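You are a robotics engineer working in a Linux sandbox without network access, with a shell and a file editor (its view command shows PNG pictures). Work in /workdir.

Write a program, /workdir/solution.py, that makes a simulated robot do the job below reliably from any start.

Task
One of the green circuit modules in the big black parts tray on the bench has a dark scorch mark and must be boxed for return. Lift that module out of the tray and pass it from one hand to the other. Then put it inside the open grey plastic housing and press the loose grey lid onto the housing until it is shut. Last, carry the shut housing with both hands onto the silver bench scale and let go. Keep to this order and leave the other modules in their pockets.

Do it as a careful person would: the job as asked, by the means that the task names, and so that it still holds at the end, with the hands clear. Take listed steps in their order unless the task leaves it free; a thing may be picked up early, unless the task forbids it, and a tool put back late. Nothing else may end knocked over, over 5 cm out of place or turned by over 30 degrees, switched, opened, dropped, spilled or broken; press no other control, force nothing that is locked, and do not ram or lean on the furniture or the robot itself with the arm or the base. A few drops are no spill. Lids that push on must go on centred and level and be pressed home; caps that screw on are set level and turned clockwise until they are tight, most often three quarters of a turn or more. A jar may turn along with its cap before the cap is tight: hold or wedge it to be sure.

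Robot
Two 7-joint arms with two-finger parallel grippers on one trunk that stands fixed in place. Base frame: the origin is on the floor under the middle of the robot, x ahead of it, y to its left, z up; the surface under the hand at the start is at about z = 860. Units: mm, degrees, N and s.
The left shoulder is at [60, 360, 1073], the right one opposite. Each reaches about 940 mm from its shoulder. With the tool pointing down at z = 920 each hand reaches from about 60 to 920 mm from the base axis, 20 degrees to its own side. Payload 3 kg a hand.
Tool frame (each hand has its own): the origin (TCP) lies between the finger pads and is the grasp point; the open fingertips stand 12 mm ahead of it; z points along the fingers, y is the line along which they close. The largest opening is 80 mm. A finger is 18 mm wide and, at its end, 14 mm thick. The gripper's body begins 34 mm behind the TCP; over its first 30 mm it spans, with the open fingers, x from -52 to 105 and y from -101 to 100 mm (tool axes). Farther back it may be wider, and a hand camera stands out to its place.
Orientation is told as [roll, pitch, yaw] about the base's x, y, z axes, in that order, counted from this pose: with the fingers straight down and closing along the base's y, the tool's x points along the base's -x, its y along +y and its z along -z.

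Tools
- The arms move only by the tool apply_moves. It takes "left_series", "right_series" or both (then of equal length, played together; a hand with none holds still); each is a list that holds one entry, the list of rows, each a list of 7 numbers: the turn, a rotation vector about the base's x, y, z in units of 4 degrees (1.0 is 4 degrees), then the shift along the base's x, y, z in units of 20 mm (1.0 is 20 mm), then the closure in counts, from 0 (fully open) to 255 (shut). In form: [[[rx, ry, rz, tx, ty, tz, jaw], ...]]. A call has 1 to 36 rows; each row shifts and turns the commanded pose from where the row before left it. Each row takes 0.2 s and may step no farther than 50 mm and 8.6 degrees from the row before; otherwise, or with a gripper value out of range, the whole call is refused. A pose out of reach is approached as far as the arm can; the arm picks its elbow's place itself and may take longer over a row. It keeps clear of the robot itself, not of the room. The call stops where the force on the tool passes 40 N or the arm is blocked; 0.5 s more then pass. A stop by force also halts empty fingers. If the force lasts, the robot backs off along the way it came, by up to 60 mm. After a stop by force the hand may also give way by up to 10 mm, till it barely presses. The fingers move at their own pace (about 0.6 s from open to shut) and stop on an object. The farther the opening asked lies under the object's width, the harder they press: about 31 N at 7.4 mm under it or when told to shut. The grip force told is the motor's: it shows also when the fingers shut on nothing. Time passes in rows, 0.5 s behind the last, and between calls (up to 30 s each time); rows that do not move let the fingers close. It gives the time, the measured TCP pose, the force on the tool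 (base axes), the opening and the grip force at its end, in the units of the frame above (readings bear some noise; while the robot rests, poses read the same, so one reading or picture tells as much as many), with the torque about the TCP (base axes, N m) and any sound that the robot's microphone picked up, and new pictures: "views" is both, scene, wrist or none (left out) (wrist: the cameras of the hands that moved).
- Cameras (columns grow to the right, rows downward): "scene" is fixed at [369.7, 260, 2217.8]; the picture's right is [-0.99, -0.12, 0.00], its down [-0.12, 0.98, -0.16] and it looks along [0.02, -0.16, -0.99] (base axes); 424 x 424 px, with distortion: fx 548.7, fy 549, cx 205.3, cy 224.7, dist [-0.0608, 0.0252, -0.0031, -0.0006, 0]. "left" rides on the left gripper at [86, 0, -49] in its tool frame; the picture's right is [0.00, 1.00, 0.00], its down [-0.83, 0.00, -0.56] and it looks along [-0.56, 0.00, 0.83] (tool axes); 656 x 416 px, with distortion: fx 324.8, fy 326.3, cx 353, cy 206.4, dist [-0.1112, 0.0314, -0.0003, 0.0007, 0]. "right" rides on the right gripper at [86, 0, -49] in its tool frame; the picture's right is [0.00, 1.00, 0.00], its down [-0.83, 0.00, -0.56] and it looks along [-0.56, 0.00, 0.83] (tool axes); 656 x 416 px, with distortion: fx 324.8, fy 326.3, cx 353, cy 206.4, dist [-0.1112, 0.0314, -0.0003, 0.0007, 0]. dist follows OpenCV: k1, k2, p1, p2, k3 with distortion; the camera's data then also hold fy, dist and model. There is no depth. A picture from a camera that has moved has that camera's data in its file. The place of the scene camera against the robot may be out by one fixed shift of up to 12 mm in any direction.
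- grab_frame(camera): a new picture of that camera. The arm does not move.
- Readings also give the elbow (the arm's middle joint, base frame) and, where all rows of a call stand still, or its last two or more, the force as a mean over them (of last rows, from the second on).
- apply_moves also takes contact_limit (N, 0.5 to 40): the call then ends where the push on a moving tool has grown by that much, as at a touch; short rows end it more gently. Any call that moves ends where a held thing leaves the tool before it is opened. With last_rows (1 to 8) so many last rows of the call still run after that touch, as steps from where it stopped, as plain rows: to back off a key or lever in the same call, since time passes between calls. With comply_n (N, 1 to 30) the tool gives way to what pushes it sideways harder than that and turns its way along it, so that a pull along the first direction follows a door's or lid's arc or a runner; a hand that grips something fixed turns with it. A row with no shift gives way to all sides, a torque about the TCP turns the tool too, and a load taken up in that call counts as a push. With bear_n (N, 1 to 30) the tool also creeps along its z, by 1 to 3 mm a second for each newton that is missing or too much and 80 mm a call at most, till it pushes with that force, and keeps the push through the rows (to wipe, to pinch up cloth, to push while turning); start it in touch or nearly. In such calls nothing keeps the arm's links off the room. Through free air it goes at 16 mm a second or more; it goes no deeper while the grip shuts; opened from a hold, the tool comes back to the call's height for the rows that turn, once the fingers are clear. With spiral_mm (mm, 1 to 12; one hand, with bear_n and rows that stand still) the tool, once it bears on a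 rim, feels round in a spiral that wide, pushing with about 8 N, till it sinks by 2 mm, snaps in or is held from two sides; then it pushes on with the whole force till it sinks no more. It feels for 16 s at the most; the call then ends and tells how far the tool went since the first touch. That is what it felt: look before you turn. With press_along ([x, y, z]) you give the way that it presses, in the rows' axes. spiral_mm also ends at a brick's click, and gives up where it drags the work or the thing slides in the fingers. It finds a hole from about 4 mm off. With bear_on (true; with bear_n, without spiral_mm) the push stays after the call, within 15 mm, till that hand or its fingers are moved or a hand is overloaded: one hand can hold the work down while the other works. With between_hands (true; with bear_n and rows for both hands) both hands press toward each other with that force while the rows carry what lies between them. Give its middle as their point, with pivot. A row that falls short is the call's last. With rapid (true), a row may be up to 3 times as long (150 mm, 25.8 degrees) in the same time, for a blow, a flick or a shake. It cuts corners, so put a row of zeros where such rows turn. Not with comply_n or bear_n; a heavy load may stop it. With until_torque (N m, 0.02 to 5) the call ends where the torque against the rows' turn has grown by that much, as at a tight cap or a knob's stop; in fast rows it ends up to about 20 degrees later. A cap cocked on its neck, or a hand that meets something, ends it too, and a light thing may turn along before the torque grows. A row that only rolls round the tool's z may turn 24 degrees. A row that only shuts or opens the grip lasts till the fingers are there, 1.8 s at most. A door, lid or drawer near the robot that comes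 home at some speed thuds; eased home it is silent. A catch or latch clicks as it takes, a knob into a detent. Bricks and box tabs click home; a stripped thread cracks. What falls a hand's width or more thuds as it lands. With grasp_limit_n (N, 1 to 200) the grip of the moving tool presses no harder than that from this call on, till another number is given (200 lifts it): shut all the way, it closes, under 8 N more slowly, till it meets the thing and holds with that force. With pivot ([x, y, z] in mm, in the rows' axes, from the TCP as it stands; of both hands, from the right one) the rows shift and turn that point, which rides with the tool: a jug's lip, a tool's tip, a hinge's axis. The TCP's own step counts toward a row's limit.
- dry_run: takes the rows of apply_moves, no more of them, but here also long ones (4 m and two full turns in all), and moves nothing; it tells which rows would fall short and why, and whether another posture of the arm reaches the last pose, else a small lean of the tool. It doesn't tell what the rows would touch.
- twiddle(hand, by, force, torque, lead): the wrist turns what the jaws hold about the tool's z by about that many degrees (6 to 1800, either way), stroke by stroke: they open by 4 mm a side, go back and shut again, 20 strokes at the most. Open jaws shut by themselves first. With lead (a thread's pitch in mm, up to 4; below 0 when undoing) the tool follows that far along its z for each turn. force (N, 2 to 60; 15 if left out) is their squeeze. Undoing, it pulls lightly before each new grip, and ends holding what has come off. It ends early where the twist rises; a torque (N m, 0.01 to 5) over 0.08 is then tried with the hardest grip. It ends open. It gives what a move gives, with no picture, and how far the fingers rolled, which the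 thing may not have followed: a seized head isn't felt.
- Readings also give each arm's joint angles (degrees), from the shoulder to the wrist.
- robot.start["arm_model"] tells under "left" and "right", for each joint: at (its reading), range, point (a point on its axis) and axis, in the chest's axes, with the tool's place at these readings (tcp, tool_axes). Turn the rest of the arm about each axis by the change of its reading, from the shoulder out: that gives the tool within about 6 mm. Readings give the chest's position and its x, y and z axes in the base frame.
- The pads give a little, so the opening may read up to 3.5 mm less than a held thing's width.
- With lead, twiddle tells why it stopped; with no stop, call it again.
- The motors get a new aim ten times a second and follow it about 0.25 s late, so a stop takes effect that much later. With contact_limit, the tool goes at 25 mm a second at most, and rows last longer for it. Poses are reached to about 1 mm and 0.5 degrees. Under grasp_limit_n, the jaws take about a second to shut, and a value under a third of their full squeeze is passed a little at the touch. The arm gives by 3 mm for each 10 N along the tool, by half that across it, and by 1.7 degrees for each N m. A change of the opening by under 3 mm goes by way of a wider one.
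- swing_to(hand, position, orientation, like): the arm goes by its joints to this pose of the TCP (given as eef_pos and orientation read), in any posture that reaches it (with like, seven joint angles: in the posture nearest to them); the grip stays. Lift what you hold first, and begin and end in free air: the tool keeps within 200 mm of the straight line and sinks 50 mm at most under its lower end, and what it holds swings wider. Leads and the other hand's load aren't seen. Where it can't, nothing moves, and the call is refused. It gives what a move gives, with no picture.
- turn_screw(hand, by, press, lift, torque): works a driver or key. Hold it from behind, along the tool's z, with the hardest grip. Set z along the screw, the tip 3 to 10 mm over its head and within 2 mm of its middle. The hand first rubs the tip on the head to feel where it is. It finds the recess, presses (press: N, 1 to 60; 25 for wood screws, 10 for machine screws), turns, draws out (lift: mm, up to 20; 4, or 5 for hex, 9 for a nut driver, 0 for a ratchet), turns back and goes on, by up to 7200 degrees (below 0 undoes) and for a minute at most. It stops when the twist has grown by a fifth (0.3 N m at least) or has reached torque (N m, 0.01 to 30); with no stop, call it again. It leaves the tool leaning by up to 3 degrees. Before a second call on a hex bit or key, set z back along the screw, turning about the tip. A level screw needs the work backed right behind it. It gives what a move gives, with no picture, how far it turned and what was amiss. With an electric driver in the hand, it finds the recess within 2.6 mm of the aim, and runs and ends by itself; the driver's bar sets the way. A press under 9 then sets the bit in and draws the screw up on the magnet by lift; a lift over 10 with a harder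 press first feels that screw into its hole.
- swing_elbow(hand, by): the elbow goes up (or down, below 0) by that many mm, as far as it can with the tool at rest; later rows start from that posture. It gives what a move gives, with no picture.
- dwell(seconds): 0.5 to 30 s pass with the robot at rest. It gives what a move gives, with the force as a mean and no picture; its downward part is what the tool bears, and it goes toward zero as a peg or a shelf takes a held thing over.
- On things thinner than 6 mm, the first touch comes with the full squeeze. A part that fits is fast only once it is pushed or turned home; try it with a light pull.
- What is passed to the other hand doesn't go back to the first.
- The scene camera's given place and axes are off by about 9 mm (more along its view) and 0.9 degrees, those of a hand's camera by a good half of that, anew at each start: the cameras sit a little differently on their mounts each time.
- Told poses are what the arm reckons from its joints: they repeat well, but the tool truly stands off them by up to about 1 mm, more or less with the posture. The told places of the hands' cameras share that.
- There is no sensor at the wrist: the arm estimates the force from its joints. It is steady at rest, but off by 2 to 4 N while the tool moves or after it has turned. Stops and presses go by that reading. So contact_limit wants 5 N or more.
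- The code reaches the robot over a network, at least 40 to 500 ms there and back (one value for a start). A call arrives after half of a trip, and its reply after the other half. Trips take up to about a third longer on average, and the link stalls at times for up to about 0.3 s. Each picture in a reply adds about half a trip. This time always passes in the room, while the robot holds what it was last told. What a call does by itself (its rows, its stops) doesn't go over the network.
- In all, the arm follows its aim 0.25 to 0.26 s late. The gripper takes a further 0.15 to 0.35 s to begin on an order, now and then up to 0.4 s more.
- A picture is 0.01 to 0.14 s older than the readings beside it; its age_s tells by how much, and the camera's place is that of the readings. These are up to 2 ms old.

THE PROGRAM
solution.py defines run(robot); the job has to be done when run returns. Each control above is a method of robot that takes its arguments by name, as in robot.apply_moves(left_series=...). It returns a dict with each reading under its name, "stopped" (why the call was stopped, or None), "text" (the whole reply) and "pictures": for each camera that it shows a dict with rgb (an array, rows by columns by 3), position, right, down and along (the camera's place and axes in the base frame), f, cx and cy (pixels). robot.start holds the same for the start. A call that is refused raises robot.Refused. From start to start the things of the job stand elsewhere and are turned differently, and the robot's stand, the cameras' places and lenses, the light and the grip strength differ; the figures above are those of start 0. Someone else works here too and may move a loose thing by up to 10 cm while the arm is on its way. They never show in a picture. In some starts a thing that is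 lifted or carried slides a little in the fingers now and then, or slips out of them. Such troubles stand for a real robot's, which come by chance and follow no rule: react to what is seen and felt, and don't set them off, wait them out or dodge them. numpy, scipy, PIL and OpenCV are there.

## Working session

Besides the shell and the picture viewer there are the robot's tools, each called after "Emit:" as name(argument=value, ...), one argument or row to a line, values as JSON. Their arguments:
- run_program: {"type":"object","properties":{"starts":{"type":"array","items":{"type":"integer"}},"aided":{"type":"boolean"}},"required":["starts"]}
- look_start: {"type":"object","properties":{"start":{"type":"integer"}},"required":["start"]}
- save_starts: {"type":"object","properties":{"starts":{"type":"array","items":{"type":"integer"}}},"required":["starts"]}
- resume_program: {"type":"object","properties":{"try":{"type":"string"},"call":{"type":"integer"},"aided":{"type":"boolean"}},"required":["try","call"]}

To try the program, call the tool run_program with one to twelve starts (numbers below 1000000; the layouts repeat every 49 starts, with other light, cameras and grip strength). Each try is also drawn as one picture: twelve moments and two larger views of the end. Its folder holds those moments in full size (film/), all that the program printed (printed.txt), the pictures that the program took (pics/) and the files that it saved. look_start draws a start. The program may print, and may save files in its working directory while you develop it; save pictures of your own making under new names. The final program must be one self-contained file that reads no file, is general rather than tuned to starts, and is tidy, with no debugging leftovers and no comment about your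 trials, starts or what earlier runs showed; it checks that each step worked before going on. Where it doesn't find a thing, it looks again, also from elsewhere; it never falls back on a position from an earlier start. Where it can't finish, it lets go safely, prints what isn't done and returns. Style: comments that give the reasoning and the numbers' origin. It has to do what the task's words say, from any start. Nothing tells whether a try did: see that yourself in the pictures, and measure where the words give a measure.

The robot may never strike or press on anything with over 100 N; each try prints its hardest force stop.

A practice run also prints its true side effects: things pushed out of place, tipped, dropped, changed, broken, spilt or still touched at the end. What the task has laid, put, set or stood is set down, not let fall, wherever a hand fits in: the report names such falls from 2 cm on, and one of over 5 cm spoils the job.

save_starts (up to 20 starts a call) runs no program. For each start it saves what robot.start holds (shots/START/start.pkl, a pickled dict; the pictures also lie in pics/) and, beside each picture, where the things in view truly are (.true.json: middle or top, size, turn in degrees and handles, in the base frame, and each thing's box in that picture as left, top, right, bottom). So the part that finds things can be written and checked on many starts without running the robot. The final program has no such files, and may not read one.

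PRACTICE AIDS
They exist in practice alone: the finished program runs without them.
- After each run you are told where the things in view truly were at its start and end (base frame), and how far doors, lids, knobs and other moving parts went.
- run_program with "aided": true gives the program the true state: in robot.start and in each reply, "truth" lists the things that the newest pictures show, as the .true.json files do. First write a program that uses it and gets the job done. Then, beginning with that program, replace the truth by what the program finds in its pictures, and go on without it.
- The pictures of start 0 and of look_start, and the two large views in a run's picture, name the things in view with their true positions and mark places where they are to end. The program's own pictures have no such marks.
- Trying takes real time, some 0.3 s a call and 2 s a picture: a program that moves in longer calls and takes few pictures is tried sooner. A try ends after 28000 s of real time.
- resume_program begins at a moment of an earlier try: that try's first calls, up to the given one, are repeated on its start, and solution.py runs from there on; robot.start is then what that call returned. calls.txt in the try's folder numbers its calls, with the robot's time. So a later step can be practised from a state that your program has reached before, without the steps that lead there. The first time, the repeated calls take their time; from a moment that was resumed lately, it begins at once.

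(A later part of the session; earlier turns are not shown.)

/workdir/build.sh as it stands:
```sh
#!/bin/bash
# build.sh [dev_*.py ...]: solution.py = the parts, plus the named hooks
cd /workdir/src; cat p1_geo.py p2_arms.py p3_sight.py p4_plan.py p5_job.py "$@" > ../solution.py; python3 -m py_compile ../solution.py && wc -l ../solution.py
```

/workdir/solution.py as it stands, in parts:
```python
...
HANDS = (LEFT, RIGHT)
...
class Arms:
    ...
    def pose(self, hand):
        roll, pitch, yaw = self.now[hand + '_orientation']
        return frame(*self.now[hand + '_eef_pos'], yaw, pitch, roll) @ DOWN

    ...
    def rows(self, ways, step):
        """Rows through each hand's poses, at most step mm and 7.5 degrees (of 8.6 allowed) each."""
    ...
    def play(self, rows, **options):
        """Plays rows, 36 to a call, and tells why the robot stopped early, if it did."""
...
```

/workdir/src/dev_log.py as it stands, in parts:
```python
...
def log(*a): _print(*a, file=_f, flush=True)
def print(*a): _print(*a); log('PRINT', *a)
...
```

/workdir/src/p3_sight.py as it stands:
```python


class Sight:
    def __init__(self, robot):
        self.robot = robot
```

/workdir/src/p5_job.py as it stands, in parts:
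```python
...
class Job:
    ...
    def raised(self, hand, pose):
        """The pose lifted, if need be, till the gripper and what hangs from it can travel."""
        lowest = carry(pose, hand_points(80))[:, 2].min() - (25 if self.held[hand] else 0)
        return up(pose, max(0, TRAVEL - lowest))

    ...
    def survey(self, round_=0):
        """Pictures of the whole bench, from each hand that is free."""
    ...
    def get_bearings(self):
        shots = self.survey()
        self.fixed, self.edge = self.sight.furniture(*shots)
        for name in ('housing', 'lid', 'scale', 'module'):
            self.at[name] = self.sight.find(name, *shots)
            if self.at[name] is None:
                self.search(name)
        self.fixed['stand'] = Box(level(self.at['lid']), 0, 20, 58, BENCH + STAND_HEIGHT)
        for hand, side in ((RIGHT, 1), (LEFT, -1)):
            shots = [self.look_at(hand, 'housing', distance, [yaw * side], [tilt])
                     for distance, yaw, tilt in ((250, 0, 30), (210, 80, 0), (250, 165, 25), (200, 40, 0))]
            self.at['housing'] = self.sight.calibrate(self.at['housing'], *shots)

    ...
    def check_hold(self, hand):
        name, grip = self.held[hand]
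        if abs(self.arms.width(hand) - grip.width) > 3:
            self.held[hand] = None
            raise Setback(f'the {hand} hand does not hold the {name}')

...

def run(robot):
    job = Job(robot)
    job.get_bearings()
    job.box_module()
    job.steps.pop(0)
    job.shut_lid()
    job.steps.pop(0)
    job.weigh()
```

```bash
cd /workdir; cat runs/011_start0/log.txt | cut -c1-260
```

```text
1 t2 get_bearings.survey.jaws 6 l [568, 216, 1132] F[0, 0, 0] w80.0 J[10, -6, 6, 116, 0, 70, 16] r [527, -261, 1162] F[0, 0, 0] w80.0 J[6, -15, 6, 122, 2, 73, 11]  
2 t4 get_bearings.survey.fly.move 4 l [481, 299, 1258] F[0, 3, 2] w80.0 J[6, -5, 0, 95, 3, 116, 7] r [480, -131, 1257] F[2, 2, 0] w80.0 J[12, 3, 12, 85, 11, 115, 27]  
3 PIC left get_bearings.survey.shot  | module ([684.0, 54.0, 924.0], 0.0, 0) | housing ([433.0, -11.0, 879.0], 92.0, 0) | scale ([409.0, 260.0, 869.0], 21.0, 0) | lid ([450.0, -230.0, 913.0], -90.0, 0) | tape ([430.0, -230.0, 884.0], -90.0, 0)
4 PIC right get_bearings.survey.shot 
5 t8 get_bearings.look_at.travel.park.fly.move 7 l [420, 530, 1112] F[-1, 0, 0] w80.0 J[-6, -29, -17, 140, -9, 68, -17]  
6 t10 get_bearings.look_at.travel.fly.move 6 r [410, -10, 1061] F[-1, 1, -1] w80.0 J[20, -8, 23, 128, 7, 62, 40]  
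7 PIC right get_bearings.look_at.shot 
8 t14 get_bearings.look_at.travel.fly.move 16 r [444, 50, 1011] F[0, -1, 3] w80.0 J[29, 27, 29, 92, -25, 97, -18]  
9 PIC right get_bearings.look_at.shot 
10 t19 get_bearings.look_at.travel.fly.move 16 r [440, -13, 1063] F[0, -2, 3] w80.0 J[12, -9, 32, 130, -4, 53, -119]  
11 PIC right get_bearings.look_at.shot 
12 t24 get_bearings.look_at.travel.fly.move 23 r [480, 30, 1000] F[0, 0, 2] w80.0 J[26, 32, 22, 84, -7, 100, 9]  
13 PIC right get_bearings.look_at.shot 
14 t28 get_bearings.look_at.travel.park.fly.move 14 r [420, -502, 1112] F[-1, 2, 0] w80.0 J[-8, -31, -12, 142, -6, 68, -16]  
15 t32 get_bearings.look_at.travel.fly.move 13 l [410, -11, 1062] F[0, 2, 1] w80.0 J[17, -5, 28, 124, 6, 63, 43]  
16 PIC left get_bearings.look_at.shot 
17 t36 get_bearings.look_at.travel.fly.move 16 l [443, -71, 1011] F[-2, 0, 2] w80.0 J[28, 32, 33, 86, -27, 100, -15]  
18 PIC left get_bearings.look_at.shot 
19 t41 get_bearings.look_at.travel.fly.move 16 l [442, -9, 1064] F[-1, 0, 2] w80.0 J[5, -6, 40, 126, -5, 54, -117]  
20 PIC left get_bearings.look_at.shot 
21 t47 get_bearings.look_at.travel.fly.move 23 l [479, -52, 1000] F[-2, 1, 2] w80.0 J[25, 36, 26, 78, -9, 102, 12]  
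22 PIC left get_bearings.look_at.shot 
23 t50 box_module.locate.look_at.travel.fly.move 10 l [495, -10, 1011] F[-2, 0, 0] w80.0 J[16, 26, 21, 93, 11, 90, 35]  
24 PIC left box_module.locate.look_at.shot 
25 t54 box_module.make_room.grasp.jaws 6 l [495, -10, 1011] F[-1, 0, -1] w24.2 J[16, 26, 21, 93, 11, 90, 35]  
26 t59 box_module.make_room.grasp.travel.fly.move 18 l [369, 16, 986] F[-1, -1, 2] w24.2 J[18, -9, 30, 141, 6, 46, -44]  
27 PIC left box_module.make_room.grasp.track.shot 
   track housing [ 0.  0.  0.  0.  0. -0.]
28 t61 box_module.make_room.grasp.move 5 l [370, 15, 924] F[0, 0, 2] w24.2 J[17, 0, 31, 144, 0, 36, -40]  
29 t62 box_module.make_room.grasp.feel 6 l [370, 14, 896] F[0, 0, 0] w24.2 J[17, 4, 30, 144, -4, 33, -38]  
30 t65 box_module.make_room.grasp.jaws 6 l [370, 14, 896] F[0, 0, 0] w3.5 J[17, 4, 30, 144, -4, 33, -38]  
31 t67 box_module.make_room.feel 8 l [358, 15, 896] F[1, 1, 3] w3.5 J[18, 3, 31, 146, -3, 32, -36]  
32 t69 box_module.make_room.let_go.jaws 6 l [358, 15, 895] F[-1, 1, 0] w24.6 J[18, 3, 31, 146, -3, 32, -37]  
33 t71 box_module.make_room.let_go.move 4 l [357, 15, 940] F[-1, 1, -3] w24.6 J[18, -4, 31, 145, 4, 39, -41]  
34 t73 box_module.make_room.locate.jaws 6 l [357, 15, 940] F[1, 1, -2] w80.0 J[18, -4, 31, 145, 4, 39, -41]  
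35 t78 box_module.make_room.locate.look_at.travel.fly.move 19 l [483, -10, 1010] F[-1, -1, 0] w80.0 J[14, 25, 24, 96, 11, 89, 36]  
36 PIC left box_module.make_room.locate.look_at.shot  | housing ([420.0, -10.0, 879.0], 92.0, 0)
37 t80 box_module.locate.look_at.travel.fly.move 5 l [677, 53, 1059] F[-1, 1, -1] w80.0 J[14, 30, 16, 79, -6, 76, 30]  
38 PIC left box_module.locate.look_at.shot 
39 t83 box_module.grasp.jaws 6 l [677, 53, 1060] F[0, 2, -2] w30.6 J[14, 29, 16, 79, -6, 76, 30]  
40 t84 box_module.grasp.travel.fly.move 4 l [654, 97, 1000] F[0, 2, -1] w30.6 J[12, 16, 13, 112, -15, 40, 35]  
41 PIC left box_module.grasp.track.shot 
   track module [0. 0. 0. 0. 0. 0.]
42 t86 box_module.grasp.move 3 l [652, 97, 967] F[0, 1, 0] w30.6 J[13, 19, 12, 114, -17, 36, 36]  
43 t88 box_module.grasp.feel 6 l [653, 97, 940] F[1, 1, 1] w30.6 J[13, 22, 12, 114, -18, 33, 37]  
44 t90 box_module.grasp.jaws 6 l [653, 97, 940] F[1, 1, 0] w15.8 J[13, 21, 12, 114, -18, 33, 37]  
45 t92 box_module.move 5 l [654, 97, 965] F[1, 0, -3] w15.8 J[13, 19, 12, 114, -16, 36, 36]  
46 t97 box_module.pass_over.travel.fly.move 21 l [562, 132, 976] F[1, 1, 0] w15.8 J[0, 6, 22, 128, 16, 42, -80]  
47 PIC left box_module.pass_over.in_hand.shot  | module ([519.0, 100.0, 960.0], -89.0, 0)
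   held module off [ 0.3 -0.7 -0.1] yaw 0.6 tilt 0 0.1
48 t99 box_module.pass_over.jaws 6 r [420, -501, 1112] F[1, 1, -1] w80.0 J[-8, -31, -11, 142, -6, 68, -16]  
49 t104 box_module.pass_over.fly.move 15 r [502, -43, 1012] F[-1, -2, 3] w80.0 J[31, 0, 2, 131, 22, 42, -73]  
50 t106 box_module.pass_over.move 5 r [502, 20, 972] F[0, -3, 3] w80.0 J[34, 9, 5, 126, 22, 37, -68]  
51 PIC right box_module.pass_over.track.shot  | module ([519.0, 100.0, 959.0], -89.0, 0)
   track module [ 0.2 -0.7 -1.1  0.   0.1  0.6]
52 t109 box_module.pass_over.feel 12 r [501, 68, 960] F[-1, 1, -2] w80.0 J[37, 15, 6, 120, 19, 36, -63]  
53 t112 box_module.pass_over.jaws 6 r [501, 69, 959] F[-4, 0, -1] w73.4 J[37, 15, 6, 120, 19, 36, -64]  
54 t114 box_module.pass_over.jaws 6 l [561, 132, 975] F[-5, 3, 2] w29.9 J[0, 6, 22, 129, 16, 42, -80]  
55 t116 box_module.pass_over.move 9 l [561, 201, 1034] F[3, 0, -1] w30.7 J[-4, -3, 18, 129, 19, 52, -86]  
56 t120 box_module.put_module_in.travel.park.fly.move 14 l [420, 530, 1112] F[2, 0, -1] w30.7 J[-35, -28, 9, 141, 4, 68, -29]  
57 t123 box_module.put_module_in.travel.fly.move 12 r [406, -41, 987] F[-1, 1, 0] w73.4 J[33, -4, 5, 136, 20, 54, -64]  
58 PIC right box_module.put_module_in.track.shot  | module ([424.0, -9.0, 979.0], -88.0, 15)
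   track housing [ 0.  0.  0.  0.  0. -0.]
59 PIC right box_module.put_module_in.in_hand.shot 
   held module off [-0.2  1.1  1.5] yaw -0.5 tilt 15 15.3
60 t125 box_module.put_module_in.move 3 r [407, -40, 954] F[1, 2, 0] w73.4 J[34, 0, 5, 137, 20, 50, -66]  
61 t128 box_module.put_module_in.feel 14 r [406, -39, 905] F[-2, 1, -4] w73.4 J[34, 5, 6, 139, 23, 43, -68]  
62 t131 box_module.put_module_in.let_go.jaws 6 r [406, -39, 905] F[-1, 1, -3] w80.0 J[34, 5, 6, 139, 23, 43, -68]  
63 t132 box_module.put_module_in.let_go.move 4 r [406, -39, 950] F[-2, 0, -1] w80.0 J[33, 0, 5, 138, 21, 49, -66]  
64 t137 box_module.locate.look_at.travel.fly.move 18 r [482, -9, 999] F[-1, 4, -1] w80.0 J[35, 22, -3, 99, 18, 89, 28]  
65 PIC right box_module.locate.look_at.shot  | module ([420.0, -9.0, 879.0], -88.0, 0) | housing ([421.0, -10.0, 879.0], 92.0, 0)
66 t138 box_module.locate.look_at.travel.fly.move 2 r [482, -10, 1011] F[0, 2, -2] w80.0 J[35, 21, -3, 98, 18, 91, 28]  
67 PIC right box_module.locate.look_at.shot 
68 t141 shut_lid.locate.look_at.travel.fly.move 5 r [512, -228, 1038] F[-1, 2, -3] w80.0 J[23, 10, -11, 110, 8, 94, 10]  
69 PIC right shut_lid.locate.look_at.shot 
70 t144 shut_lid.grasp.jaws 6 r [512, -230, 1038] F[-1, 3, -2] w56.0 J[23, 10, -11, 110, 8, 94, 10]  
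71 t151 shut_lid.grasp.travel.fly.move 32 r [493, -264, 994] F[-2, -1, -1] w56.0 J[29, -18, -18, 156, -22, 25, -151]  
72 PIC right shut_lid.grasp.track.shot 
   track lid [0. 0. 0. 0. 0. 0.]
73 t153 shut_lid.grasp.move 3 r [492, -264, 953] F[-2, -1, 1] w56.0 J[28, -12, -18, 158, -24, 18, -148]  
74 t155 shut_lid.grasp.feel 6 r [492, -264, 924] F[0, 0, 0] w56.0 J[28, -7, -19, 158, -24, 12, -148]  
75 t157 shut_lid.grasp.jaws 6 r [492, -264, 924] F[0, 0, 0] w43.0 J[28, -7, -19, 158, -24, 12, -148]  
76 t159 shut_lid.move 4 r [492, -264, 944] F[0, 0, -2] w43.0 J[29, -10, -19, 158, -23, 16, -149]  
77 t163 shut_lid.travel.fly.move 16 r [404, -44, 994] F[-2, -1, -2] w43.0 J[40, -12, 5, 149, -22, 32, -120]  
78 PIC right shut_lid.track.shot  | lid ([361.0, -12.0, 981.0], -89.0, 0)
   track housing [0. 0. 0. 0. 0. 0.]
79 PIC right shut_lid.in_hand.shot 
   held lid off [ 0.   0.3 -1.3] yaw -1.0 tilt 0 0.1
80 t166 shut_lid.move 8 r [460, -38, 937] F[-1, 1, 0] w43.0 J[35, 2, 4, 142, -36, 26, -111]  
81 t167 shut_lid.feel 5 r [459, -38, 921] F[-1, 0, -1] w43.0 J[35, 4, 4, 142, -39, 24, -108]  
82 t169 shut_lid.move 6 r [467, -45, 920] F[0, -1, 0] w43.0 J[34, 5, 3, 142, -39, 23, -111]  
83 t172 shut_lid.move 11 r [470, -48, 910] F[0, 0, -1] w43.0 J[33, 6, 4, 142, -33, 20, -116]  
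84 t174 shut_lid.feel 5 r [470, -47, 909] F[0, 0, 1] w43.0 J[32, 6, 4, 142, -33, 20, -116] STOP stopped in row 5 (right hand): the force on the tool changed by as much as was asked; the commanded pose now lies on the row's line, as far along as the tool got st
85 t176 shut_lid.let_go.jaws 6 r [470, -47, 909] F[0, -1, 1] w56.0 J[32, 6, 4, 142, -32, 20, -116]  
86 t177 shut_lid.let_go.move 3 r [470, -48, 933] F[1, -1, -1] w56.2 J[32, 3, 5, 142, -28, 23, -120]  
87 t180 shut_lid.jaws 6 r [470, -48, 934] F[1, -1, -1] w0.0 J[32, 3, 5, 142, -28, 23, -120]  
88 t181 shut_lid.move 4 r [423, -15, 928] F[2, -3, -1] w0.0 J[36, 2, 8, 144, -31, 24, -111]  
89 t184 shut_lid.feel 8 r [423, -14, 916] F[-2, 1, 1] w0.0 J[35, 4, 8, 144, -33, 22, -109] STOP stopped in row 8 (right hand): the force on the tool changed by as much as was asked; the commanded pose now lies on the row's line, as far along as the tool got he
90 t185 shut_lid.move 3 r [422, -16, 952] F[-1, 1, -2] w0.0 J[36, -2, 9, 144, -27, 26, -115]  
91 t187 weigh.locate.jaws 6 l [420, 530, 1112] F[0, 0, -1] w80.0 J[-35, -28, 9, 141, 4, 68, -30]  
92 t194 weigh.locate.look_at.travel.park.fly.move 29 r [420, -499, 1113] F[0, 4, -2] w0.0 J[-15, -31, -5, 142, -2, 68, -19]  
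93 t197 weigh.locate.look_at.travel.fly.move 7 l [479, 261, 1089] F[0, 0, 0] w80.0 J[-21, 0, 32, 114, 6, 99, 10]  
94 PIC left weigh.locate.look_at.shot  | module ([427.0, -11.0, 879.0], -89.0, 0) | housing ([428.0, -15.0, 879.0], 92.0, 0) | lid ([428.0, -15.0, 896.0], -89.0, 0)
95 t200 weigh.locate.jaws 6 r [420, -499, 1113] F[0, 4, -2] w79.8 J[-15, -31, -5, 142, -3, 68, -19]  
96 t202 weigh.locate.look_at.travel.park.fly.move 7 l [421, 528, 1112] F[-1, 1, -2] w80.0 J[-34, -28, 8, 140, 4, 68, -28]  
97 t206 weigh.locate.look_at.travel.fly.move 12 r [488, -15, 1016] F[-1, 6, -2] w79.8 J[11, 23, 25, 97, 10, 90, 34]  
98 PIC right weigh.locate.look_at.shot 
99 t210 weigh.jaws 6 l [420, 529, 1112] F[0, -1, -2] w54.1 J[-36, -28, 9, 141, 5, 68, -29] r [488, -14, 1016] F[-2, 6, -2] w53.8 J[11, 23, 25, 97, 10, 90, 34]  
100 t214 weigh.fly.move 13 r [352, -83, 976] F[0, 2, -1] w53.8 J[15, -23, 31, 158, 21, 36, -19]  
101 t218 weigh.fly.move 19 l [503, 52, 980] F[2, -1, 0] w54.1 J[6, 6, 29, 127, -4, 48, -96]  
102 PIC left weigh.track.shot 
103 PIC right weigh.track.shot 
   track shut housing [0. 0. 0. 0. 0. 0.]
104 t221 weigh.move 4 l [485, 34, 934] F[2, -1, -2] w54.1 J[8, 10, 29, 129, -7, 42, -91] r [370, -64, 935] F[-2, 2, -1] w53.8 J[11, -12, 35, 155, 14, 28, -14]  
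105 t224 weigh.feel 11 l [487, 34, 885] F[0, 1, 2] w54.1 J[10, 17, 27, 130, -13, 36, -87] r [368, -65, 886] F[0, 0, -2] w53.8 J[8, -2, 37, 157, 5, 17, -7]  
106 t228 weigh.jaws 6 l [488, 36, 885] F[4, 5, -1] w26.6 J[10, 16, 27, 130, -13, 36, -86] r [367, -67, 885] F[-5, -3, -1] w21.1 J[8, -2, 37, 157, 5, 17, -7]  
107 t230 weigh 6 l [489, 36, 929] F[4, 5, -1] w25.8 J[8, 11, 29, 129, -8, 42, -90] r [366, -67, 929] F[-5, -3, -2] w20.6 J[11, -11, 35, 156, 15, 26, -15]  
108 t236 weigh 24 l [455, 324, 930] F[6, 9, 1] w24.2 J[36, -14, -33, 156, -13, 37, -103] r [362, 193, 928] F[-7, -9, -2] w19.4 J[25, 26, 38, 114, -25, 40, 16]  
109 PIC left weigh.track.shot  | module ([407.0, 263.0, 923.0], -74.0, 1) | housing ([409.0, 260.0, 923.0], 106.0, 1) | lid ([409.0, 260.0, 941.0], -74.0, 1)
110 PIC right weigh.track.shot  | module ([408.0, 263.0, 924.0], -74.0, 1) | housing ([410.0, 260.0, 924.0], 106.0, 1) | lid ([410.0, 260.0, 941.0], -74.0, 1)
   track scale [0. 0. 0. 0. 0. 0.]
111 t239 weigh 8 l [455, 325, 903] F[5, 10, 5] w23.8 J[46, -10, -43, 156, -13, 32, -103] r [363, 194, 902] F[-6, -8, 4] w19.2 J[27, 29, 36, 114, -27, 37, 18]  
112 t241 weigh.jaws 6 l [454, 323, 901] F[-2, 2, 2] w53.9 J[46, -10, -42, 157, -13, 31, -103] r [364, 196, 902] F[1, 2, 0] w54.2 J[27, 29, 36, 114, -27, 36, 17]  
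113 t244 weigh.move 9 l [452, 322, 964] F[-1, 1, -2] w53.9 J[43, -21, -39, 154, -20, 44, -98] r [365, 196, 964] F[2, 1, -2] w54.2 J[24, 23, 40, 113, -22, 43, 13]  
114 t248 weigh.fly.move 17 l [420, 530, 1112] F[-1, 1, 0] w53.9 J[5, -32, -26, 140, -14, 69, -12] r [420, -499, 1113] F[1, 3, -2] w54.2 J[-21, -30, 0, 142, 0, 68, -21]  
115 t250 weigh.locate.jaws 6 l [420, 530, 1112] F[-1, 2, 0] w79.8 J[5, -32, -27, 140, -14, 69, -13]  
116 t252 weigh.locate.look_at.travel.fly.move 7 l [471, 260, 1033] F[-3, 1, 0] w79.8 J[20, 2, -9, 120, 6, 91, 9]  
117 PIC left weigh.locate.look_at.shot  | module ([405.0, 266.0, 897.0], -77.0, 0) | housing ([407.0, 263.0, 897.0], 103.0, 0) | lid ([407.0, 263.0, 914.0], -77.0, 0)
118 t255 weigh.park.fly.move 7 l [421, 530, 1112] F[0, 2, 2] w79.8 J[5, -32, -26, 140, -14, 69, -13]  
cpu 3.66543041
```

```bash
cd /workdir
python3 - <<'E'
p='src/p5_job.py'; s=open(p).read()
s=s.replace("[yaw * side], [tilt])","[yaw * side, (yaw + 25) * side], [tilt, tilt + 15, tilt + 30])")
a=s.index("def run(robot)")
s=s[:a]+'''    def recover(self):
        for hand in HANDS:
            if self.held[hand]:
                try:
                    self.check_hold(hand)
                except Setback:
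                    pass
        for hand in HANDS:
            self.arms.play(self.arms.rows({hand: [self.arms.pose(hand), self.raised(hand, self.arms.pose(hand))]}, 12))
        self.survey()


def run(robot):
    job = Job(robot)
    job.get_bearings()
    work = {'module': job.box_module, 'lid': job.shut_lid, 'carry': job.weigh}
    for _ in range(3):
        try:
            while job.steps:
                work[job.steps[0]]()
                job.steps.pop(0)
            return
        except Setback as why:
            print('setback:', why)
            job.recover()
'''
open(p,'w').write(s)
E
./build.sh dev_log.py dev_truth.py
```

```text
835 ../solution.py
```

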